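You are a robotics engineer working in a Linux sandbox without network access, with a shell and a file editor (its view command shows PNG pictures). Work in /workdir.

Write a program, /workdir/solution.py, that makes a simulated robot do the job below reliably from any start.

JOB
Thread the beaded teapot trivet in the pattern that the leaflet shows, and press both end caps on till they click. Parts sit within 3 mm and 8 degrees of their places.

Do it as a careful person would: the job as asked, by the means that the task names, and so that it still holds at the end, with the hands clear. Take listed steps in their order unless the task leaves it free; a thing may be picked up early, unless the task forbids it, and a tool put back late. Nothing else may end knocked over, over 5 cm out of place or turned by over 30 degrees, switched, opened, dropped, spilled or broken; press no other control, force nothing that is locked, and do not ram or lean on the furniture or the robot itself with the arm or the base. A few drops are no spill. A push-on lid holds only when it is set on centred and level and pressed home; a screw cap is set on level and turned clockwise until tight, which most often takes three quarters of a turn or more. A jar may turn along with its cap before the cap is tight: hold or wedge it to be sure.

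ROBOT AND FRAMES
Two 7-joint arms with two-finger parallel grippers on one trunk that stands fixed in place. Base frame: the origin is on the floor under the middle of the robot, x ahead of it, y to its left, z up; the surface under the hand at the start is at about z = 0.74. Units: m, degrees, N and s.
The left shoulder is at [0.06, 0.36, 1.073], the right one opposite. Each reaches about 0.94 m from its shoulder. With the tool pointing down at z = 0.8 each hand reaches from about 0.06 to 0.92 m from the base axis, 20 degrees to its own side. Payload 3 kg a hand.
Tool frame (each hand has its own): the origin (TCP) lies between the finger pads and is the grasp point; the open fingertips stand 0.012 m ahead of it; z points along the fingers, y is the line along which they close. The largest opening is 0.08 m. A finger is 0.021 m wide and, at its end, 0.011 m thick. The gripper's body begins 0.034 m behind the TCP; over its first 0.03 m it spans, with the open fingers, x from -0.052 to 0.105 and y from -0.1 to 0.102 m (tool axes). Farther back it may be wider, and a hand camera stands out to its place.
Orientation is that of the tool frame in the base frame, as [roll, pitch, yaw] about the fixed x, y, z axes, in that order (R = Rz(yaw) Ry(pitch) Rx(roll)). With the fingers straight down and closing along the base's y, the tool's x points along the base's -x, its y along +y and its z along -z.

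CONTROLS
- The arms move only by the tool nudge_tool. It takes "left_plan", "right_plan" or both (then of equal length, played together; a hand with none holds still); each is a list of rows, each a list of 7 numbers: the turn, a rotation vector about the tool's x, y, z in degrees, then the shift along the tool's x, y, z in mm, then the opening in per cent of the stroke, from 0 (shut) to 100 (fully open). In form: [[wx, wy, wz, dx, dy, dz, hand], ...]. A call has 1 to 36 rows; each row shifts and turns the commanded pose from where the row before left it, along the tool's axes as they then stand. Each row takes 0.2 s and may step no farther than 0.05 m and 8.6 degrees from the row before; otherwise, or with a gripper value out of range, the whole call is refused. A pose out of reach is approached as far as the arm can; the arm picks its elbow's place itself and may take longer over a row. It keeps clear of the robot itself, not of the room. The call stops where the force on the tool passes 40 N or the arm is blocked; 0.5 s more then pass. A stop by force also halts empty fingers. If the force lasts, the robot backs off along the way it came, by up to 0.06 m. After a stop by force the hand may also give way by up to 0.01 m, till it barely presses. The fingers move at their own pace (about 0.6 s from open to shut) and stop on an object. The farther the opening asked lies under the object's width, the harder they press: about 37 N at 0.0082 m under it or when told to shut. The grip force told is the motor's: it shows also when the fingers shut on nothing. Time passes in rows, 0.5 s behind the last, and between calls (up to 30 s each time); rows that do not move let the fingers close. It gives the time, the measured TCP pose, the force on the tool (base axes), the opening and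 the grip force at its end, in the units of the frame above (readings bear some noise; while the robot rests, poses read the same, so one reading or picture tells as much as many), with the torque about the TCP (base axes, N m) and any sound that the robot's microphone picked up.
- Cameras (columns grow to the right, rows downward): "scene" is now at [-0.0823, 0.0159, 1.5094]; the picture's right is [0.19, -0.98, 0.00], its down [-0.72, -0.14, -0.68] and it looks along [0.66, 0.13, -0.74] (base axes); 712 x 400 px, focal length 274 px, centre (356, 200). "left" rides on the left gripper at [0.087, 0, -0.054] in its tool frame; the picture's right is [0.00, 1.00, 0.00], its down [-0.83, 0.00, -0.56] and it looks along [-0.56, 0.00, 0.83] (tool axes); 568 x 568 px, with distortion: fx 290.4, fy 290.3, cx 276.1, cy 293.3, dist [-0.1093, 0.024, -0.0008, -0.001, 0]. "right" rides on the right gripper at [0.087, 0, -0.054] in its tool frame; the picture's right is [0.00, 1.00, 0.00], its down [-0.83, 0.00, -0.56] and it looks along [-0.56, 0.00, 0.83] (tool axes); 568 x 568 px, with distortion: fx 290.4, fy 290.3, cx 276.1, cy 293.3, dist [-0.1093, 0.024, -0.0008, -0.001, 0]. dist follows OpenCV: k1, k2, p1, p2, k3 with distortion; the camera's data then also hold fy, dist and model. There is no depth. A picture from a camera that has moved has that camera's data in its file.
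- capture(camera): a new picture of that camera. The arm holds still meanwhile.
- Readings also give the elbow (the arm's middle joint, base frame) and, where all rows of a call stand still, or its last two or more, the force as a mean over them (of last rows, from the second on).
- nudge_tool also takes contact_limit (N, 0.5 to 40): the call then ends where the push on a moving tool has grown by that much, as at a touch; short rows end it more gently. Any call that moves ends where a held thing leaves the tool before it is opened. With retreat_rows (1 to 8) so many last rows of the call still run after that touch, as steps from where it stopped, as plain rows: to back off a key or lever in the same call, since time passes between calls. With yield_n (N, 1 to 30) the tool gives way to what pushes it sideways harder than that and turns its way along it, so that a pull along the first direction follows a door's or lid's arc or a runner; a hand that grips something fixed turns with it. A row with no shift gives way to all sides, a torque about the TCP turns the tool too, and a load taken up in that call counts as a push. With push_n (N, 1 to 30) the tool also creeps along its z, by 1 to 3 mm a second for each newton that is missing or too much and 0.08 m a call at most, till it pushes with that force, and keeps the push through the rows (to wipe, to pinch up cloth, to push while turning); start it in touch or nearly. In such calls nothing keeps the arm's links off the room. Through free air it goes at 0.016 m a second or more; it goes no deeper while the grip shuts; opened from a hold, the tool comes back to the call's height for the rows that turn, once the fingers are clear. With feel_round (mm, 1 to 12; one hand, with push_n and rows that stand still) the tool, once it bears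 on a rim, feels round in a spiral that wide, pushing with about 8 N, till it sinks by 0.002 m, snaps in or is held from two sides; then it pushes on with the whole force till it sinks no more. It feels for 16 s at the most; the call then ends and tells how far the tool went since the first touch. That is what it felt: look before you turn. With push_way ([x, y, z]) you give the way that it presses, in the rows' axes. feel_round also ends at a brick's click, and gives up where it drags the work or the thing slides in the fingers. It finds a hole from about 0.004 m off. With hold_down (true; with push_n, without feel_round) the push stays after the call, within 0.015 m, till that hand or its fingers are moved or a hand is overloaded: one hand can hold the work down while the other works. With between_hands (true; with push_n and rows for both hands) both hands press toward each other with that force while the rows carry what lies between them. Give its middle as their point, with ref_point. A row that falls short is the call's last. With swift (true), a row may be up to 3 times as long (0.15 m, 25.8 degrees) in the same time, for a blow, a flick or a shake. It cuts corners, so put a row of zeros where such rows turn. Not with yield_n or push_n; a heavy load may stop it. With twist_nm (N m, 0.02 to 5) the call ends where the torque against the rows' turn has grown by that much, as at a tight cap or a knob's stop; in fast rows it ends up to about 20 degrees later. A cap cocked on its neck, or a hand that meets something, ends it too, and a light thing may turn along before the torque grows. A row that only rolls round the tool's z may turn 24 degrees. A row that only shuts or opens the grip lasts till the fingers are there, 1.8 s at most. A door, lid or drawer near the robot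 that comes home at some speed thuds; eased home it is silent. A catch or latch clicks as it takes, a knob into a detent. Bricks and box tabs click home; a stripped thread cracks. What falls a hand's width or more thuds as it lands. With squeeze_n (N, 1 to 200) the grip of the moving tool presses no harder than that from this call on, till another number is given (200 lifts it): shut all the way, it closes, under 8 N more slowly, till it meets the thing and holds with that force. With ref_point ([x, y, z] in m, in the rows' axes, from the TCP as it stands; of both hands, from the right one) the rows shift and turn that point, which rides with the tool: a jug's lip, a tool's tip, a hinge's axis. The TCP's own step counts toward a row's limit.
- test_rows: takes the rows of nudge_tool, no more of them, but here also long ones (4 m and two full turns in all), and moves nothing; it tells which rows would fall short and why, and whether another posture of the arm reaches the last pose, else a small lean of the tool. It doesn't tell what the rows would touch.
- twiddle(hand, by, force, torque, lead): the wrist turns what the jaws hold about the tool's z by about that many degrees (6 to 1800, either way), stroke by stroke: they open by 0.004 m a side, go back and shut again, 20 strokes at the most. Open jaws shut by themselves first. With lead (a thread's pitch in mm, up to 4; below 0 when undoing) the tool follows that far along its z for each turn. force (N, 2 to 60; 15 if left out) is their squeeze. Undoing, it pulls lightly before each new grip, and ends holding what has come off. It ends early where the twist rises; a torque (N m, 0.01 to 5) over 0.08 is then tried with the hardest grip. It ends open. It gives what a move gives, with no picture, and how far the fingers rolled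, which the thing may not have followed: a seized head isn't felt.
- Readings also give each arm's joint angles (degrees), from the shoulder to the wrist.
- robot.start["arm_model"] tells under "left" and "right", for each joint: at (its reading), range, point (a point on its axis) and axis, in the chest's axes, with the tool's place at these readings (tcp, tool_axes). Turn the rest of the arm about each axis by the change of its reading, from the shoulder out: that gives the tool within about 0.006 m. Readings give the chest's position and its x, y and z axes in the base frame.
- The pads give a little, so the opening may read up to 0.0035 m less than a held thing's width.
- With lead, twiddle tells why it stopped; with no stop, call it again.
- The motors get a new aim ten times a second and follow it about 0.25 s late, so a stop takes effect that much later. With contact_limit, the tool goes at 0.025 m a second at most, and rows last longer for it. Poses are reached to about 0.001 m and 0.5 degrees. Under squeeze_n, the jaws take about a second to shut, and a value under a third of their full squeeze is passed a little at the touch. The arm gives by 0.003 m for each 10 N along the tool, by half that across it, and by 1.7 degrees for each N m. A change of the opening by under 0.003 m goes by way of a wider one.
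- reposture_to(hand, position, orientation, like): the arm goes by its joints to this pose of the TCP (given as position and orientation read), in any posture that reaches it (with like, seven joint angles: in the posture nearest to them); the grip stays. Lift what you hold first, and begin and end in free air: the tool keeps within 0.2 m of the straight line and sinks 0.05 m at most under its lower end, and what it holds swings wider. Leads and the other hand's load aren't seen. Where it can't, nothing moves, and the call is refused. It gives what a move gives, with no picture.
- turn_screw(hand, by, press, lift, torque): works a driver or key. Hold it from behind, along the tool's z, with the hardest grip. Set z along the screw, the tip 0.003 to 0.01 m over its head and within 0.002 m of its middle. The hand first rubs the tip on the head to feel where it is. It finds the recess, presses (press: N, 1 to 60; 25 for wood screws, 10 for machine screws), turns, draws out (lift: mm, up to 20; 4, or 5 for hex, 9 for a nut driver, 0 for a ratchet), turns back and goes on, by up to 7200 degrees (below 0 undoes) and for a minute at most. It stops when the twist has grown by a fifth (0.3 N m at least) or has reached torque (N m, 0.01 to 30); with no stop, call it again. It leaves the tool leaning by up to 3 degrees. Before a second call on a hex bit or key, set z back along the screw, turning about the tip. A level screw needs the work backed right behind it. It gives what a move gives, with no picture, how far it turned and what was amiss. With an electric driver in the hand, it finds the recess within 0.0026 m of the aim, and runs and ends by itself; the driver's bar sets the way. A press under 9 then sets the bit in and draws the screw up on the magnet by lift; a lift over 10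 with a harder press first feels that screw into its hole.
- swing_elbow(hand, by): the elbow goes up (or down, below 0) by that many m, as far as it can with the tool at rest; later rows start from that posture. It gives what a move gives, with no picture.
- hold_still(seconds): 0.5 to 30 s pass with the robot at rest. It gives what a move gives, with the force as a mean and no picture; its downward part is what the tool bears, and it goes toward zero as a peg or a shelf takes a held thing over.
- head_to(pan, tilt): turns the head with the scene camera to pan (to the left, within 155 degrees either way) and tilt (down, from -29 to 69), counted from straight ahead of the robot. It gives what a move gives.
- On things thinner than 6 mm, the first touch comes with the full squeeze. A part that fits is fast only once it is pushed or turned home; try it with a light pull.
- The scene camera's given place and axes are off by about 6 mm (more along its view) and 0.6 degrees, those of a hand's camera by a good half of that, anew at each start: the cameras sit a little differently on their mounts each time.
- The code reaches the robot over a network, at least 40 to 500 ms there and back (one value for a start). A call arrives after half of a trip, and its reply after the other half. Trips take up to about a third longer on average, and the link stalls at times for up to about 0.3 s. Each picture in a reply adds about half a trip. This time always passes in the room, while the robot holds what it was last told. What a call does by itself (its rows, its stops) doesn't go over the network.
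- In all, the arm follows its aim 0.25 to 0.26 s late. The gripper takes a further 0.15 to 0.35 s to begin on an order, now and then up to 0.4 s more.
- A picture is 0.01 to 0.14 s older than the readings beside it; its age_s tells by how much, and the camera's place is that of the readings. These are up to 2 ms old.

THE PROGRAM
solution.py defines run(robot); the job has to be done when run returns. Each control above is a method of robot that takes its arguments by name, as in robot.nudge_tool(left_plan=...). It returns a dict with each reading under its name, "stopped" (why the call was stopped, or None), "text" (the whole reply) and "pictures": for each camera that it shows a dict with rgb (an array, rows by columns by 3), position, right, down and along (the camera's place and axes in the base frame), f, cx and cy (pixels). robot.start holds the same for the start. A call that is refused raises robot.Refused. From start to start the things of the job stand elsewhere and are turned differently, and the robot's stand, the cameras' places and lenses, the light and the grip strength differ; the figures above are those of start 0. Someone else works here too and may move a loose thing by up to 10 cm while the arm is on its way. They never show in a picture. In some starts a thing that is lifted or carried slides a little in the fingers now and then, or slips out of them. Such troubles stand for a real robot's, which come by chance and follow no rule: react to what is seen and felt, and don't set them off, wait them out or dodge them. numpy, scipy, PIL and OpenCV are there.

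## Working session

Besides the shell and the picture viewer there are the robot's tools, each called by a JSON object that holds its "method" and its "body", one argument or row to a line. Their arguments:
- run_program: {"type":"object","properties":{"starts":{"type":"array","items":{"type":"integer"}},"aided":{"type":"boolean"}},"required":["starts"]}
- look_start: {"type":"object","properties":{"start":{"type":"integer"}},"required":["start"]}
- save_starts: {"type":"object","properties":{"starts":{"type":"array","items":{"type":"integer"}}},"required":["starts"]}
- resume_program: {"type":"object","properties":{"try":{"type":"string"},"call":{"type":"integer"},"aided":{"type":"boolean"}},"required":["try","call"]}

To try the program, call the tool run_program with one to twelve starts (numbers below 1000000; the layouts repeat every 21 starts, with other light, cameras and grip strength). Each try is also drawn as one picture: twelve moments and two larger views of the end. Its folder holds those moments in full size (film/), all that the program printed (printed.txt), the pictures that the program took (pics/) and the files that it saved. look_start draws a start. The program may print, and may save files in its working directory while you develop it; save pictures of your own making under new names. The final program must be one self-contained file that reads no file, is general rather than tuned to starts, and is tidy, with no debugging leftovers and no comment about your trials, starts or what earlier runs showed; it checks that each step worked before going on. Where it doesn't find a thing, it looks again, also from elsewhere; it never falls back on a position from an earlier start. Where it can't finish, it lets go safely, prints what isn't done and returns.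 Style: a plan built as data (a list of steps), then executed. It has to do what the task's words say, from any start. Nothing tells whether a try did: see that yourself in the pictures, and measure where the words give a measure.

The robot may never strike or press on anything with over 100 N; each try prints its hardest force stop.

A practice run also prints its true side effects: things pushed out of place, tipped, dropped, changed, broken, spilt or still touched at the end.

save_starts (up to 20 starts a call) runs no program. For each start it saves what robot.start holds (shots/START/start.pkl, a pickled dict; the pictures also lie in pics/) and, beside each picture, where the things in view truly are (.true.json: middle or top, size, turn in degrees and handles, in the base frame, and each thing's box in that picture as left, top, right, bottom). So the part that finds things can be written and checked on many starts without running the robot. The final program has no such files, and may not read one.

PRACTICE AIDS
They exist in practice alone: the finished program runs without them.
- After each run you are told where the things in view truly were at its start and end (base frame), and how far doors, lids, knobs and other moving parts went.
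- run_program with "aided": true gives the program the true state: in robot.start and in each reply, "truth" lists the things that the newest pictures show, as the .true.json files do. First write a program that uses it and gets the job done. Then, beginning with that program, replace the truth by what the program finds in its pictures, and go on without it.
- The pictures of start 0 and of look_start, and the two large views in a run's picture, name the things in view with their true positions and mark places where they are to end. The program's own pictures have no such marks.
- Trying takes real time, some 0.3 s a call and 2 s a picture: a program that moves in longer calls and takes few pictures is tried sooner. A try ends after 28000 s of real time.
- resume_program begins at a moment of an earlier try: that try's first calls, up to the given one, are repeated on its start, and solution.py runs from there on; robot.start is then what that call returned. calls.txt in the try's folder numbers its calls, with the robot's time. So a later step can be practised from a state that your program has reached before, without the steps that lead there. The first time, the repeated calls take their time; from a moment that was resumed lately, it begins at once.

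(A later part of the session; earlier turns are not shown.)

```bash
cd /workdir; cat src/h_job.py
```

```text
# ---------------------------------------------------------------- doing the job

# Views of one half of the board: x and y from its middle, yaw, pitch and distance (for the left hand).
SURVEY = [(0.02, 0.24, 0, 12, 0.30), (0.0, 0.22, -85, 0, 0.29), (0.0, 0.24, -165, 0, 0.27), (0.0, 0.22, 60, 5, 0.27),
          (0.15, 0.10, -10, -10, 0.24), (-0.08, 0.06, -30, 15, 0.27)]
SEARCH = [(0.20, 0.28, -20, 15, 0.22), (0.20, 0.05, -60, 10, 0.22), (0.05, 0.04, -100, 0, 0.24),
          (-0.10, 0.10, -120, 0, 0.24), (-0.10, 0.34, -60, 0, 0.24), (0.08, 0.42, 20, 0, 0.26)]
ROD_VIEWS = (-50, 45, -130)
ATTEMPTS = 15


class Job:
    """The robot's skills for this job; each raises Trouble where it did not work."""

    def __init__(self, robot):
        self.robot = robot
        self.arms = [Arm(robot, "left"), Arm(robot, "right")]
        self.world = None
        self.held = None  # the part in the hand, in the tool frame
        self.board_colour = {}
        self.not_found = set()
        self.offered = None  # the last step whose part was lowered to the rods

    # ------------------------------------------------------------ looking

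    def use(self, arm):
        for other in self.arms:
            if other is not arm:
                self.arm = other
                other.park()
        self.arm = arm
        return arm

    def look(self):
        view = self.arm.look()
        self.board_colour[self.arm] = view.balance(self.world.board, self.board_colour.get(self.arm))
        view.blockers = [self.world.trivet_box()]
        return view

    def look_from(self, pose):
        self.arm.opening = STROKE
        self.arm.travel(pose)
        return self.look()

    def sweep(self, arm, stations):
        self.use(arm)
        poses = [arm.viewpoint(np.array([*(self.world.board + (x, arm.side * y)), BOARD_Z]), arm.side * yaw, pitch, distance, 0.95)
                 for x, y, yaw, pitch, distance in stations]
        return [self.look_from(pose) for pose in poses if pose is not None]

    def find_board(self):
        views = [View(picture) for picture in self.robot.start["pictures"].values()]
        for pan in (0, 25, -25, None):
            board = find_board(views, 0.004)
            if board is not None:
                self.world = World(board)
                return
            if pan is not None:
                self.robot.head_to(pan=pan, tilt=45)
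                views.append(View(self.robot.capture(camera="scene")["pictures"]["scene"]))
        raise Trouble("the work board is not in sight")

    def survey(self):
        """Looks the board over with each hand, finds how the cameras sit, and then where everything is."""
        world, views = self.world, []
        for arm in reversed(self.arms):
            own, sightings = [], []
            for stations in (SURVEY, SEARCH):
                new = self.sweep(arm, stations)
                own += new
                sightings += [s for view in new for s in find_round_parts(view, world.board, world.in_jig, BEAD_KINDS)]
                if (mount := calibrate(sightings, world.board)) is not None:
                    break
            else:
                raise Trouble(f"the {arm.name} camera sees too few beads")
            arm.mount = mount
            note('mount', arm.name, mount * 1000, len(sightings))
            for view in own:
                view.set_mount(mount)
            views += own
        board = find_board(views, 0.002)
        if board is None:
            raise Trouble("the work board is not in sight")
        self.world = World(board)
        self.find_rods(0.008)
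        for view in views:
            view.blockers = [self.world.trivet_box()]
        self.world.notice(views)
        note_world(self.world)

    def rod_view(self, yaw, height, slant=22):
        """A picture of the rods, or of what is on them at this height."""
        arm = self.arm
        pose = arm.viewpoint(np.array([*self.world.frame[:2], height]), arm.side * yaw, 0, 0.19, slant=slant)
        if pose is None:
            raise Trouble("the rods are out of reach")
        view = self.look_from(pose)
        view.blockers = []
        return view

    def find_rods(self, search):
        world = self.world
        if self.arm not in threading_arms(world, self.arms):
            self.use(threading_arms(world, self.arms)[0])
        frame = fit_frame([self.rod_view(yaw, 0.84) for yaw in ROD_VIEWS], world.frame, world.covered(), search)
        if frame is None:
            raise Trouble("the rods are not where the jig should hold them")
        world.frame = frame

    def close_views(self, point, count):
        """Up to so many poses from which a camera sees a place from near by, each from another side."""
        world = self.world
        obstacles = world.obstacles(None)
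        for arm in sorted(self.arms, key=lambda arm: np.linalg.norm(arm.shoulder - point)):
            choices = np.array(list(product(arm.side * YAWS[::2], (0, -15, 15, -30, 30), (0.15, 0.19, 0.24), (0.4, 0.6))))
            poses = np.column_stack([np.zeros((len(choices), 3)), choices[:, :2], np.zeros(len(choices))])
            axes = tool_axes(poses)
            sights = np.column_stack([-choices[:, 3], 0 * choices[:, 3], np.sqrt(1 - choices[:, 3] ** 2)])
            rays = np.einsum("nij,nj->ni", axes, sights)
            poses[:, :3] = point - rays * choices[:, 2:3] - axes @ CAMERA_PLACE
            usable = (arm.reaches(poses, 0.005) & arm.reaches(at_height(poses, TRAVEL_Z), 0.005) & (poses[:, 2] > 0.80)
                      & (rays[:, 2] < -0.55) & ~crosses_box(point, point - rays * 0.25, world.trivet_box() + [[-0.01], [0.01]]))
            poses, rays, costs = poses[usable], rays[usable], 8 * choices[usable, 2] - rays[usable, 2]
            chosen = []
            while len(chosen) < count and len(poses) and costs.min() < 5:
                best = costs.argmin()
                if room_for_arm(arm, poses[best][None], hand_boxes(STROKE), obstacles)[0] > 0.012:
                    chosen.append(poses[best])
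                    costs = costs + 3 * np.maximum(1 - angle_between(rays, rays[best]) / 70, 0)
                costs[best] = np.inf
            if chosen:
                return arm, sorted(chosen, key=lambda pose: pose[3])
        raise Trouble("a part lies where no camera gets near it")

    def look_round(self, point):
        arm, poses = self.close_views(point, 3)
        self.use(arm)
        views = [self.look_from(pose) for pose in poses]
        self.world.notice(views)
        return views

    def inspect(self, part):
        """Looks at a bead or cap from several sides, to be sure that it is one, of its place and of how it lies."""
        part.inspected = True
        views = self.look_round(part.centre)
        part.inspected = True
        if part in self.world.parts and part.trust < 0.5:
            self.world.parts.remove(part)
        elif part in self.world.parts:
            part.judge_axis(views)
            note('inspected', part.kind.name, part.centre, part.axes[:, 2], part.tilt, part.trust)

    def search(self, kind):
        """Looks for missing parts of a kind: where one was last known, at doubtful ones, then all over the board."""
        world = self.world
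        note('search', kind.name)
        if kind in world.last_place:
            with suppress(Trouble):
                self.look_round(world.last_place.pop(kind))
        arms = sorted(self.arms, key=lambda arm: arm.parked)
        for sweep in [None, *product((SEARCH, SURVEY), arms)]:
            if sweep is not None:
                world.notice(self.sweep(sweep[1], sweep[0]))
            for part in sorted(world.parts, key=lambda p: -p.trust):
                if part.kind is kind and part.trust <= 0.9 and not part.inspected and kind in world.missing():
                    self.inspect(part)
            if kind not in world.missing():
                self.not_found.discard(kind)
                return
        self.not_found.add(kind)

    def take_stock(self, needed=None):
        """Searches for whatever is missing; again for a kind that was not found before, once it is needed."""
        for kind in self.world.missing():
            if kind not in self.not_found or kind is needed and not self.world.loose(kind):
                self.search(kind)
        if needed is not None and not self.world.loose(needed):
            raise DeadEnd(f"no {needed.name} is to be found")

    def look_at_held(self):
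        """Measures how the part sits in the fingers, and objects if it has moved too far to be threaded."""
        held = self.held
        view = self.look()
        view.blockers = []
        centre, axes = view.from_tool(held.centre), view.tool_axes @ held.axes
        if held.kind.shape == "bar":
            holes = sight_holes(view, held.kind, centre, axes, 0.003)
            if holes:
                centre, axes, holes = fit_bar(held.kind, centre, axes, holes, np.array([0.002, 0.0005, 0.001, 2.0, 1.0]))
            steady = len(holes) >= 2 and angle_between(axes[:, 2], UP) < 2.5
            note('held bar', held.centre * 1000, (view.to_tool(centre) - held.centre) * 1000, len(holes), angle_between(axes[:, 2], UP), axes[:, 0])
        else:
            sighting = fit_outline(view, held.kind, centre)
            distance = (centre - view.place) @ sighting.ray
            if held.kind is CAP:
                axis, score = cap_axis(centre, [view])
                level = score < 12
            else:
                axis, score = bead_axis(held.kind, view.place + sighting.ray * distance, [view])
                level = score < 0.25 or angle_between(axis, UP) < 20
            steady = (level and sighting.support > 0.6 and sighting.miss(centre) < 0.002
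                      and abs(sighting.distance / distance - 0.96) < 0.08 and blob_score(view, held.kind, sighting.point) > 0.1)
            note('held', held.kind.name, held.centre * 1000, 'miss', round(sighting.miss(centre) * 1000, 2), np.array([sighting.distance / distance, sighting.support, blob_score(view, held.kind, sighting.point), angle_between(axis, UP), score]))
            centre = view.place + sighting.ray * distance
        if not steady:
            raise Trouble(f"the {held.kind.name} has moved in the fingers")
        held.centre = view.to_tool(centre)

    def is_seated(self, step, view):
        """Whether a picture shows the bead or cap of this step in its place."""
        part = self.world.seated(step)
        sighting = fit_outline(view, part.kind, part.centre)
        note('seat', step, (sighting.point - part.centre) * 1000, round(sighting.miss(part.centre) * 1000, 2), sighting.support, blob_score(view, part.kind, part.centre))
        return sighting.miss(part.centre) < 0.003 and blob_score(view, part.kind, sighting.point) > 0.2

    def seat_views(self, step):
        for yaw in (-35, 10, -60):
            yield self.rod_view(yaw, seat_of(step), 35)

    def bar_heights(self, step):
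        """How far the ends of this step's bar are above their seat, or None if it is not on the rods."""
        seen = []
        for view in self.seat_views(step):
            heights = bar_end_heights(view, PATTERN[step][0], self.world.frame, seat_of(step))
            note('bar ends', heights)
            if None not in heights:
                if max(heights) < 0.004:
                    return np.array(heights)
                seen.append(heights)
        return np.median(seen, axis=0) if len(seen) > 1 else None

    def confirm_seated(self, step):
        """Whether the part of this step is in its place; a bar that has stuck aslant is pressed down first."""
        if PATTERN[step][0].shape != "bar":
            return any(self.is_seated(step, view) for view in self.seat_views(step))
        for _ in range(4):
            heights = self.bar_heights(step)
            if heights is None or heights.max() < 0.004:
                return heights is not None
            self.ease_down(step, heights)
        return False

    # ------------------------------------------------------------ handling loose parts

    def pick(self, part, grip):
        """Takes a part after a look from close above it; false if that look calls for another plan."""
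        world, arm = self.world, self.use(grip.arm)
        for _ in range(3):
            before = Part(part.kind, part.centre, part.axes)
            arm.opening = grip.opening
            arm.travel(grip.above, grip.leans)
            view = self.look()
            world.notice([view])
            if part not in world.parts:
                return False
            if part.kind.shape != "bar" and not part.inspected:
                part.judge_axis([view])
                if part.kind is CAP or not part.is_upright or part.seen_in != view.name:
                    self.inspect(part)
                    return False
            grip = same_grip(world, grip, before, part)
            if grip is None:
                return False
            if np.all(np.abs(arm.pose - at_height(grip.pose, arm.pose[2])) < (0.012, 0.012, 1, 9, 1, 1)):
                break
        else:
            raise Trouble(f"the {part.kind.name} keeps moving")
        note('pick', part.kind.name, part.centre, arm.name, grip.pose, grip.opening, round(grip.cost, 2), grip.hover, 'err', arm.error * 1000)
        world.failed.append(grip)
        arm.opening = grip.opening
        goal = arm.aim(grip.pose)
        arm.go(at_height(goal, arm.pose[2]), 0.008)
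        if not arm.move(goal, 0.005, contact_limit=4) and arm.true_place()[2] > grip.pose[2] + 0.002:
            raise Trouble(f"the fingers met something on the way to the {part.kind.name}")
        arm.set_opening(0, FIRM if part.kind.shape == "bar" else GENTLE)
        note('gap', arm.gap)
        widths = (part.kind.width, part.kind.height) if part.kind.shape == "bar" and part.tilt > 30 else (part.kind.width,)
        width = next((width for width in widths if -0.004 < arm.gap - width < 0.002), None)
        if width is None:
            arm.set_opening(grip.opening)
            world.forget(part)
            raise Trouble(f"the fingers did not close on the {part.kind.name}")
        axes = tool_axes(arm.pose)
        self.held = Part(part.kind, (part.centre - arm.true_place()) @ axes, axes.T @ part.axes)
        self.held.square_in_hand(width)
        world.failed.remove(grip)
        world.parts.remove(part)
        return True

    def carry(self, goal):
        arm = self.arm
        skimming = 0.80 if self.held.kind.shape == "bar" else BOARD_Z + 0.025 + self.held.centre[2]
        for lowest in (skimming, 0.87, 0.94):
            arrived = arm.follow(low_path(self.world, arm, self.held, goal, lowest))
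            if not self.holds():
                raise Trouble(f"the {self.held.kind.name} slipped out")
            if arrived:
                return
            if not arm.reply["stopped"]:
                arm.raise_elbow()
        raise Trouble(f"the {self.held.kind.name} could not be carried there")
< truncated lines 303-309 >
...rm.reply["stopped"])

    def set_down(self, avoid=()):
        """Sets the held part down on a free spot, as upright as the hand can lean, and looks at it there."""
        world, arm, held = self.world, self.arm, self.held
        taken = list(avoid)
        for last in (False, False, True):
            spot = choose_spot(world, self.arms, arm, held, taken)
            if spot is None:
                raise Trouble(f"there is no room for the {held.kind.name}")
            note('spot', spot.pose, round(spot.cost, 2))
            self.carry(shifted(spot.pose, UP * 0.02))
            goal = arm.aim(spot.pose)
            if arm.move(shifted(goal, UP * 0.009), 0.005, contact_limit=6 if held.kind.shape == "bar" else 3) or last:
                break
            if not self.holds():
                raise Trouble(f"the {held.kind.name} slipped out")
            taken.append(spot.pose[:3])
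        if not arm.reply["stopped"]:
            arm.move(shifted(goal, -UP * 0.006), 0.0015, contact_limit=5 if held.kind.shape == "bar" else 2.5)
        note('down', (arm.true_place() - spot.pose[:3]) * 1000, arm.reply['stopped'], arm.reading('contact_force'))
        self.release(spot.opening)
        part = carried(held, shifted(spot.pose, -UP * 0.003))
        part.settle()
        world.parts.append(part)
        arm.go(spot.above, 0.012)
        world.notice([self.look()])

    def push(self, bar, start, shift, moved):
        """Slides or tips a bar with a fingertip."""
        world, arm = self.world, self.use(start.arm)
        note('push', bar.kind.name, bar.centre, bar.axes[:, 0], arm.name, start.pose, start.cost, shift)
        world.failed.append(start)
        arm.opening = start.opening
        arm.travel(start.above, start.leans)
        place = bar.centre
        world.notice([self.look()])
        if bar not in world.parts or np.linalg.norm(bar.centre - place) > 0.004:
            return
        pose = arm.aim(shifted(start.pose, bar.centre - place))
        if not arm.move(pose, 0.004, contact_limit=2) and arm.true_place()[2] > start.pose[2] + 0.003:
            raise Trouble(f"the fingers did not get down beside the {bar.kind.name}")
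        arm.move(shifted(pose, shift), 0.004, contact_limit=6)
        note('pushed', arm.true_place() - start.pose[:3], arm.reply['stopped'])
        arm.go(shifted(arm.pose, UP * 0.03 - 0.003 * unit(shift)), 0.01)
        bar.centre, bar.axes = moved.centre, moved.axes
        self.look_round(bar.centre)
        note('now', [(p.centre, p.axes[:, 0]) for p in world.parts if p.kind is bar.kind], moved.centre, moved.axes[:, 0])
        if np.linalg.norm(bar.centre - place) > 0.01:
            world.failed.remove(start)

    def rake(self, part):
        """Takes one step toward sweeping a part along the gap behind the board, with a bar for a stick."""
        world = self.world
        arm, start, end = choose_lane(world, self.arms, part)
        lane = line(start, end, 0.02)
        others = [other for other in world.without(part).parts if on_board(world.board, other.centre)]
        near = [other for other in others if np.linalg.norm(other.spheres(0)[:, None, :2] - lane[:, :2], axis=-1).min() < 0.075]
        bars = [other for other in others if other.kind.shape == "bar" and other.is_upright]
        if (end - start)[1] * arm.side < 0.04 or not bars:
            raise DeadEnd(f"no hand gets at the {part.kind.name}")
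        if near or not (stick := choose_stick(world, arm, bars)):
            self.relocate((near or bars)[0], np.vstack([lane, lane - (0.045, 0, 0)]), 1)
        elif self.pick(*stick):
            try:
                self.sweep_along(part, start, end)
            finally:
                self.set_down(lane)

    def sweep_along(self, part, start, end):
        """Moves the free end of the held bar from one point to another, and with it a part."""
        world, arm = self.world, self.arm
        sweep = choose_sweep(world.without(part), arm, self.held, start, end)
        if sweep is None:
            raise DeadEnd(f"not even a bar gets at the {part.kind.name}")
        note('rake', part.kind.name, part.centre, start, end, sweep.pose, sweep.cost, self.held.centre)
        self.carry(shifted(sweep.pose, UP * 0.04))
        self.look()
        pose = arm.aim(sweep.pose)
        if arm.move(pose, 0.004, contact_limit=2):
            arm.move(shifted(pose, end - start), 0.005, contact_limit=5)
        note('raked', arm.true_place() - sweep.pose[:3], arm.reply['stopped'], arm.reading('contact_force'))
        part.centre = part.centre + [0, arm.side * max(abs(arm.pose[1] - pose[1]) - 0.017, 0), 0]
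        world.forget(part)
        arm.go(shifted(arm.pose, [0, -0.005 * arm.side, 0.04]), 0.01)

    def relocate(self, part, avoid=(), depth=0):
        """Takes one step toward having a part upright where it is easy to take; with a neighbour, if that is in the way."""
        world = self.world
        is_bar = part.kind.shape == "bar"
        if not (is_bar or part.inspected or on_board(world.board, part.centre) and part.is_upright):
            self.inspect(part)
        elif grip := choose_grip(world, self.arms, part, world.obstacles(part), True):
            if self.pick(part, grip):
                self.set_down(avoid)
        else:
            for skill, *arguments in self.remedies(part, depth):
                with suppress(DeadEnd):
                    skill(*arguments)
                    return
            raise DeadEnd(f"no hand gets at the {part.kind.name}")

    def remedies(self, part, depth):
        """What may help where no hand can take a part, the simplest first."""
        world = self.world
        round_it = plane_grid(part.centre - 0.12, part.centre + 0.121, BOARD_Z, 0.04).reshape(-1, 3)
        if depth < 2 and (other := in_the_way(world, self.arms, part)):
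            yield self.relocate, other, round_it, depth + 1
        if depth == 0 and 0 < part.centre[0] - world.board[0] - BOARD_HALF[0] < 0.028:
            yield self.rake, part
        if part.kind.shape == "bar" and (way := choose_push(world, self.arms, part)):
            yield self.push, part, *way
        for other in sorted(world.without(part).parts, key=part.distance_to):
            if depth < 2 and other.distance_to(part) < 0.06:
                yield self.relocate, other, round_it, depth + 1

    def is_awkward(self, part):
        """Whether the finished trivet would be in the way of taking a part, or it takes a leaning hand."""
        world = self.world
        if world.distance_to_rods(part) < 0.085:
            return direct_grip(world, self.arms, part, world.obstacles(part, finished=True)) is None
        obstacles = world.obstacles(None, finished=True, loose=False)
        return not part.is_upright or choose_grip(world, self.arms, part, obstacles, False) is None

    def make_room(self):
        """Moves the awkward parts to good places while the rods are still bare."""
        left = []
        for _ in range(40):
            self.take_stock()
            part = next((part for part in self.world.all_loose() if part not in left and self.is_awkward(part)), None)
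            if part is None:
                return
            try:
                self.relocate(part)
            except DeadEnd:
                left.append(part)

    def fetch(self, kind):
        """Ends with an upright part of this kind in a hand that reaches the rods."""
        world = self.world
        for _ in range(16):
            self.take_stock(kind)
            parts = world.loose(kind)
            grips = [(grip, part) for part in parts if (grip := direct_grip(world, self.arms, part, world.obstacles(part)))]
            if grips:
                grip, part = min(grips, key=lambda pair: pair[0].cost + 3 * world.distance_to_rods(pair[1]))
                if self.pick(part, grip):
                    return
            else:
                grips = [choose_grip(world, self.arms, part, world.obstacles(part), True) for part in parts]
                self.relocate(parts[np.argmin([grip.cost if grip else IMPOSSIBLE for grip in grips])])
        raise Trouble(f"no {kind.name} would stand upright within reach")

    # ------------------------------------------------------------ building the trivet

    def bring_over_rods(self, step):
        """Fetches the part of a step, looks at it behind the rods, and holds it just above their tips."""
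        kind, rod = PATTERN[step]
        self.fetch(kind)
        world, arm, held = self.world, self.arm, self.held
        height = (ROD_TIPS.max() if rod is None else ROD_TIPS[rod]) + 0.008 + kind.height / 2 + held.centre[2]
        over = thread_pose(world, arm, step, held.centre, height + 0.002)
        behind = (shifted(over, (distance, 0, 0)) for distance in (0.054, 0.044, 0.034, 0.024))
        self.carry(next((pose for pose in behind if arm.reaches(pose, spare=0.004)), over))
        for _ in range(2 if kind.shape == "bar" else 1):
            self.look_at_held()
            arm.go(arm.aim(thread_pose(world, arm, step, held.centre, height)), 0.012)

    def thread(self, step):
        """Lowers a part on to the rods and lets it slide home."""
        kind, rod = PATTERN[step]
        self.bring_over_rods(step)
        arm, held = self.arm, self.held
        tip = ROD_TIPS.min() if rod is None else ROD_TIPS[rod]
        height = max(0.874 if tip > 0.89 else 0.868, seat_of(step) + held.centre[2] + 0.0015)
        self.offered, arm.clicks = step, 0
        arm.move(arm.aim(thread_pose(self.world, arm, step, held.centre, height)), 0.003, contact_limit=6 if rod is None else 4)
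        entered = (ROD_TIPS.max() if rod is None else tip) - (arm.true_place()[2] - held.centre[2] - kind.height / 2)
        note('thread', step, round(entered * 1000, 1), arm.reply['stopped'], arm.reading('contact_force'))
        if entered < 0.006 and self.holds():
            raise Trouble(f"the {kind.name} did not go on")
        self.release(kind.width + 0.010)
        arm.rise(0.015)

    def ease_down(self, step, heights):
        """Presses the higher end of a bar on the rods down with a fingertip."""
        bar = self.world.seated(step)
        offsets = np.array([0.036, 0.066, 0.072]) * (1 if heights[0] > heights[1] else -1)
        tips = bar.centre + offsets[:, None] * bar.axes[:, 0] + UP * bar.kind.height / 2
        touch = choose_touch(self.world, self.arms, tips, np.array([0.5, 0.0, 0.5]), UP * (heights.max() + 0.01))
        if touch is None:
            raise DeadEnd(f"the {bar.kind.name} has stuck where no finger gets at it")
        note('ease', heights, touch.arm.name, touch.pose, touch.cost)
        arm = self.use(touch.arm)
        arm.opening = touch.opening
        arm.travel(at_height(touch.pose, TRAVEL_Z), touch.leans)
        arm.centre_elbow()
        self.look()
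        arm.move(arm.aim(touch.pose), 0.004, contact_limit=5)
        note('eased', (arm.true_place() - touch.pose[:3]) * 1000, arm.reply['stopped'])
        arm.rise(0.012)
        self.use(self.arm if self.arm in threading_arms(self.world, self.arms) else threading_arms(self.world, self.arms)[0])

    def fit(self, step):
        """One step of the leaflet, with a look to see that the part is in its place."""
        if self.offered == step:
            with suppress(Trouble):
                self.find_rods(0.004)
        if self.offered != step or not self.confirm_seated(step):
            self.offered = None
            self.thread(step)
            if not self.confirm_seated(step):
                raise Trouble(f"the {PATTERN[step][0].name} is not in its place")
        self.offered = None
        self.world.done = step + 1

    def press_cap(self, step):
        """Presses a cap home with the shut fingers, and listens for its click."""
        arm = self.arm
        over = thread_pose(self.world, arm, step, np.zeros(3), seat_of(step) + CAP_PROFILE[-1, 1] + FINGERTIP)
        arm.opening = 0.0
        arm.travel(at_height(over, TRAVEL_Z))
        self.look()
        arm.move(arm.aim(shifted(over, -UP * 0.004)), 0.003, contact_limit=2)
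        note('touch', (arm.true_place() - over[:3]) * 1000, arm.reading('contact_force'))
        if arm.true_place()[2] > over[2] + 0.005:
            raise Trouble("the end cap sits too high")
        arm.press(22)
        if not arm.clicks:
            raise Trouble("the end cap did not click")
        if not self.confirm_seated(step):
            raise DeadEnd("the end cap is not in its place")

    def recover(self):
        """Frees the hand after trouble: a part that it still holds is set down on the board."""
        arm = self.arm
        if self.held is not None and not self.holds():
            self.world.last_place[self.held.kind] = np.array([*arm.pose[:2], BOARD_Z + 0.01])
            self.held = None
        if self.held is not None:
            self.set_down()
        arm.rise(0.012)

    def retire(self):
        """Takes both hands clear of the work; what could not be set down on a good spot is lowered where it is."""
        if self.holds():
            self.arm.move(at_height(self.arm.pose, TABLE_Z + FINGERTIP), 0.004, contact_limit=3)
            self.release(self.arm.gap + 0.012)
        for arm in sorted(self.arms, key=lambda arm: arm is not self.arm):
            arm.park()


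def make_plan(job):
    """The job as a list of steps: what each achieves, and the skill and arguments that do it."""
    plan = [("find the work board", job.find_board, ()),
            ("find the rods and the parts", job.survey, ()),
            ("make room round the rods", job.make_room, ())]
    for step, (kind, rod) in enumerate(PATTERN):
        where = "all rods" if rod is None else f"rod {rod + 1}"
        plan.append((f"put the {kind.name} on {where} (part {step + 1} of {len(PATTERN)})", job.fit, (step,)))
        if kind is CAP:
            plan.append((f"press the {kind.name} on {where} till it clicks", job.press_cap, (step,)))
    return plan


def carry_out(job, skill, arguments):
    """Tries a step till it works; returns the last trouble if it never does."""
    trouble = None
    for _ in range(ATTEMPTS):
        try:
            if trouble is not None:
                job.recover()
            skill(*arguments)
            return None
        except (Trouble, job.robot.Refused) as problem:
            trouble = problem
            note('TROUBLE', problem, job.arm.pose); print('T', job.world.done, str(problem)[:70])
            if isinstance(problem, DeadEnd):
                break
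    return trouble


def run(robot):
    job = Job(robot)
    for name, skill, arguments in make_plan(job):
        trouble = carry_out(job, skill, arguments)
        if trouble is not None:
            print(f"Not done: could not {name}, nor any later step: {trouble}.")
            carry_out(job, job.recover, ())
            break
    else:
        print("The trivet is threaded and both end caps are on.")
    carry_out(job, job.retire, ())
```

```bash
cd /workdir; sed -n 298,312p src/h_job.py; cat src/f_world.py
```

```text
            if arrived:
                return
            if not arm.reply["stopped"]:
                arm.raise_elbow()
        raise Trouble(f"the {self.held.kind.name} could not be carried there")

    def release(self, opening):
        self.arm.set_opening(opening)
        self.held = None

    def holds(self):
        return self.held is not None and self.arm.gap > 0.008 and "left the tool" not in str(self.arm.reply["stopped"])

    def set_down(self, avoid=()):
        """Sets the held part down on a free spot, as upright as the hand can lean, and looks at it there."""
# ---------------------------------------------------------------- what is where


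@dataclass(eq=False)
class Part:
    """A loose part.  The last of its axes runs through its hole; a bar's first runs along it."""
    kind: Kind
    centre: np.ndarray
    axes: np.ndarray = field(default_factory=lambda: np.eye(3))
    evidence: list = field(default_factory=list)
    seen_in: object = None  # the name of the last view that showed it
    inspected: bool = False
    credit: float = 0.0

    @property
    def tilt(self):
        return angle_between(self.axes[:, 2], UP)

    @property
    def is_upright(self):
        return self.tilt < (3.5 if self.kind.shape == "bar" else 14)

    @property
    def size(self):
        return np.array([BAR_LENGTH if self.kind.shape == "bar" else self.kind.width, self.kind.width, self.kind.height])

    @property
    def upright_size(self):
        """How tall the part is as it lies."""
        if self.kind.shape == "bar":
            return np.abs(self.axes[2, 1:]) @ (self.kind.width, self.kind.height)
        return self.kind.height if self.is_upright else self.kind.width

    @property
    def grip_width(self):
        """How wide the part is as it lies."""
        return np.abs(self.axes[2, 1:]) @ (self.kind.height, self.kind.width) if self.kind.shape == "bar" else self.kind.width

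    @property
    def grip_width_in_hand(self):
        return self.kind.height if self.kind.shape == "bar" and abs(self.axes[1, 2]) > 0.7 else self.kind.width

    @property
    def trust(self):
        if self.kind.shape == "bar":
            return 3.0
        return self.credit + sum(seen.worth for seen in self.evidence)

    def distance_to(self, other):
        return np.linalg.norm(self.spheres(0)[:, None, :2] - other.spheres(0)[:, :2], axis=-1).min()

    def set_axis(self, axis):
        self.axes = np.column_stack([*across(axis), axis])

    def judge_axis(self, views):
        """Finds how a bead or cap lies.  A bead that hides its hole is on its side."""
        if self.kind is CAP:
            axis, score = cap_axis(self.centre, views)
            note('axis', self.kind.name, axis, round(score, 2), len(views))
            self.set_axis(axis if score > 5 + 2 * len(views) else UP)
        else:
            axis, score = bead_axis(self.kind, self.centre, views)
            note('axis', self.kind.name, axis, round(score, 2), len(views))
            self.set_axis(axis if score > 0.25 else unit([0.0, 1.0, 0.01]))
        if self.is_upright:
            self.set_axis(UP)

    def square_in_hand(self, width):
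        """What closing fingers do to a part given in the tool frame: they centre it, and square a bar."""
        self.centre[1] = 0.0
        if self.kind.shape == "bar":
            way = unit(self.axes[:, 0] * [1, 0, 1])
            closing = 1 if width == self.kind.width else 2
            pressed = np.array([0.0, np.copysign(1, self.axes[1, closing]), 0.0])
            self.axes = bar_axes(way, pressed if closing == 2 else np.cross(way, pressed))

    def settle(self):
        """How a part comes to lie when it is let go of on the board."""
        self.credit = 1.0
        if self.kind.shape == "bar":
            way = unit(self.axes[:, 0] * [1, 1, 0])
            self.axes = bar_axes(way, UP if self.tilt < 45 else np.cross(way, UP))
        elif self.tilt < 25:
            self.set_axis(UP)

    def spheres(self, margin):
        """The part as spheres [x, y, z, radius]."""
        if self.kind.shape != "bar":
            return np.array([[*self.centre, self.kind.width / 2 + margin]])
        half = self.size / 2 - 0.002
        local = np.array(list(product(np.linspace(-1, 1, 26), np.linspace(-1, 1, 3), (-1, 1)))) * half
        return spheres(self.centre + local @ self.axes.T, 0.0025 + margin)


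def spheres(points, radius):
    points = np.asarray(points, float).reshape(-1, 3)
    return np.column_stack([points, np.full(len(points), radius)])


def line(start, end, step=0.004):
    return np.linspace(start, end, int(np.linalg.norm(np.subtract(end, start)) / step) + 2)


def seat_of(step):
    """The height of the middle of the pattern's part at this step, once it is on."""
    kind, rod = PATTERN[step]
    below = [k.height for k, r in PATTERN[:step] if r is None or r == (rod or 0)]
    return BASE_Z + sum(below) + kind.height / 2


class World:
    """The board, the row of rods with what is on it, and the loose parts."""

    def __init__(self, board):
        self.board = board
        self.frame = np.array([*(board + JIG_PLACE), 0.0])
        self.done = 0
        self.parts = []
        self.failed = []
        self.last_place = {}

    def seated(self, step):
        """The part of a step of the pattern, in its place on the rods."""
        kind, rod = PATTERN[step]
        if rod is None:
            return Part(kind, np.array([*self.frame[:2], seat_of(step)]), bar_axes(row_way(self.frame)))
        return Part(kind, rod_point(self.frame, rod, seat_of(step)))

    def covered(self):
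        """Up to what height each rod is filled."""
        return [BASE_Z + sum(k.height for k, r in PATTERN[:self.done] if r in (None, rod)) for rod in range(4)]

    def trivet_box(self, top=None):
        """The room that the trivet takes, as high as it is built or up to some height."""
        low = np.array([self.frame[0] - 0.013, self.frame[1] - 0.078, BASE_Z])
        return np.array([low, [low[0] + 0.026, low[1] + 0.156, (top or max(self.covered())) + 0.001]])

    def wanted(self, kind):
        return sum(k is kind for k, _ in PATTERN[self.done:])

    def loose(self, kind):
        """The parts of a kind that are surely there, the best seen first."""
        parts = sorted((p for p in self.parts if p.kind is kind), key=lambda p: -p.trust)
        return [p for p in parts if p.trust > 0.9][:self.wanted(kind)]

    def all_loose(self):
        return [part for kind in ROUND_KINDS + BAR_KINDS for part in self.loose(kind)]

    def missing(self):
        return [kind for kind in ROUND_KINDS + BAR_KINDS if len(self.loose(kind)) < self.wanted(kind)]

    def without(self, part):
        """The world as it would be with a part taken away."""
        other = copy(self)
        other.parts = [p for p in self.parts if p is not part]
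        return other

    def forget(self, part):
        self.parts.remove(part)
        self.last_place[part.kind] = part.centre

    def in_jig(self, places):
        return np.all(np.abs(places[..., :2] - self.board - JIG_PLACE) < JIG_HALF + 0.004, axis=-1)

    def taken(self, places):
        """Places where the jig or a bar is, so that no bead or cap can be."""
        taken = self.in_jig(places)
        for bar in (p for p in self.parts if p.kind.shape == "bar"):
            offset = (places - bar.centre) * [1, 1, 0]
            along = offset @ bar.axes[:, 0]
            aside = np.linalg.norm(offset - along[..., None] * bar.axes[:, 0], axis=-1)
            taken = taken | (np.abs(along) < BAR_LENGTH / 2 + 0.004) & (aside < 0.015)
        return taken

    def notice(self, views):
        """Brings the loose parts up to date with new pictures."""
        for kind in BAR_KINDS:
            if self.wanted(kind):
                self.notice_bar(kind, views)
        for view in views:
            self.notice_round_parts(view)

    def notice_round_parts(self, view):
        for sighting in find_round_parts(view, self.board, self.taken):
            near = [p for p in self.parts if p.kind is sighting.kind and sighting.miss(p.centre) < 0.012]
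            part = min(near, key=lambda p: sighting.miss(p.centre), default=None)
            if part is None:
                part = Part(sighting.kind, sighting.point)
                self.parts.append(part)
            elif part.seen_in == view.name:
                continue
            elif sighting.miss(part.centre) > 0.003:
                if sighting.support < 0.85:
                    continue
                part.evidence, part.inspected = [], False
            part.evidence = part.evidence[-5:] + [sighting.evidence()]
            part.centre, part.seen_in = locate(part.kind, part.evidence, self.board), view.name
        for part in [p for p in self.parts if p.kind.shape != "bar" and p.seen_in != view.name]:
            if self.in_plain_sight(view, part, part.centre) and blob_score(view, part.kind, part.centre) < 0.15:
                self.forget(part)

    def in_plain_sight(self, view, part, point):
        """Whether nothing that is known hides a point of a part from a camera."""
        ray, distance = unit(point - view.place), np.linalg.norm(point - view.place)
        others = self.standing([p for p in self.parts if p is not part], self.done)
        offsets = others[:, :3] - view.place
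        hides = (np.linalg.norm(np.cross(offsets, ray), axis=1) < others[:, 3] + 0.002) & (offsets @ ray < distance)
        return distance < 0.33 and ray[2] < -0.5 and not hides.any() and view.sees(point + circle(ray, 8) * 0.012).all()

    def notice_bar(self, kind, views):
        known = next((p for p in self.parts if p.kind is kind), None)
        leeway = np.array([0.01, 0.01, 0.002, 2.0, 8.0])

        def confirmed(centre, axes, slack):
            holes = [hole for view in views if np.linalg.norm(view.place - centre) < 0.36
                     for hole in sight_holes(view, kind, centre, axes, slack)]
            level = bar_axes(unit(axes[:, 0] * [1, 1, 0]))
            resting = np.array([*centre[:2], BOARD_Z + kind.height / 2 if centre[2] > BOARD_Z else centre[2]])
            return fit_bar(kind, resting, level, holes, leeway) if holes else (centre, axes, [])

        def count(holes):
            return len({number for number, _, _ in holes})

        if known is not None and known.tilt < 30:
            centre, axes, holes = confirmed(known.centre, known.axes, 0.004)
            expected = sum(any(self.in_plain_sight(view, known, mouth) for view in views)
                           for mouth in hole_mouths(kind, known.centre, known.axes))
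            if count(holes) >= max(2, expected):
                known.centre, known.axes = centre, axes
                return
            if expected < 2:
                return
        elif known is not None and len(views) == 1:
            return
        guesses = [guess for view in views if (guess := find_bar(view, kind, self.board, self.in_jig))]
        fits = [confirmed(centre, axes, 0.006) for centre, axes in guesses]
        centre, axes, holes = max(fits, key=lambda fit: len(fit[2]), default=(None, None, []))
        found = (centre, axes) if count(holes) >= 3 else None
        if found is None and len(views) > 1:
            found = find_tipped_bar(views, kind, self.board, self.in_jig, self.trivet_box(ROD_TIPS.max()))
        if known is None:
            self.parts += [Part(kind, *found)] if found else []
        elif found:
            known.centre, known.axes = found
        elif known.tilt < 30:
            self.forget(known)

    def standing(self, parts, steps):
        """The rods, the pattern's first steps on them, and loose parts, as spheres with a safety margin."""
        rods = [spheres(line(rod_point(self.frame, rod, BASE_Z), rod_point(self.frame, rod, tip - 0.002), 0.005), 0.0055)
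                for rod, tip in enumerate(ROD_TIPS)]
        return np.concatenate(rods + [self.seated(step).spheres(0.002) for step in range(steps)]
                              + [part.spheres(0.001) for part in parts])

    def fixtures(self):
        """The jig and the pegs as spheres."""
        middle = self.board + JIG_PLACE
        jig = [[*(middle + (JIG_HALF - 0.002) * (u, v)), JIG_Z - 0.002]
               for u, v in product(np.linspace(-1, 1, 7), np.linspace(-1, 1, 29))]
        pegs = [[*(self.board + peg), BOARD_Z + 0.003] for peg in PEGS]
        return np.concatenate([spheres(jig, 0.0035), spheres(pegs, 0.0045)])

    def surroundings(self):
        """The ropes and the board's edges as spheres."""
        x, y = self.board
        ropes = [spheres(line([x + dx, y + start, TABLE_Z + 0.0078], [x + dx, y + end, TABLE_Z + 0.0078]), radius)
                 for dx, start, end, radius in ROPES]
        corners = [[*(self.board + BOARD_HALF * sign), BOARD_Z] for sign in ((-1, -1), (1, -1), (1, 1), (-1, 1))]
        return np.concatenate(ropes + [spheres(line(a, b, 0.006), 0.0005) for a, b in zip(corners, corners[1:])])

    def distance_to_rods(self, part):
        rods = np.array([rod_point(self.frame, rod, 0.0)[:2] for rod in range(4)])
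        return np.linalg.norm(part.spheres(0)[:, None, :2] - rods, axis=-1).min()

    def obstacles(self, without, finished=False, loose=True):
        """All that a hand must keep clear of; with the trivet as it is now, or as it will be."""
        others = [part for part in self.parts if loose and part is not without]
        steps = len(PATTERN) - 1 if finished else self.done
        return np.concatenate([self.standing(others, steps), self.fixtures(), self.surroundings()])
```

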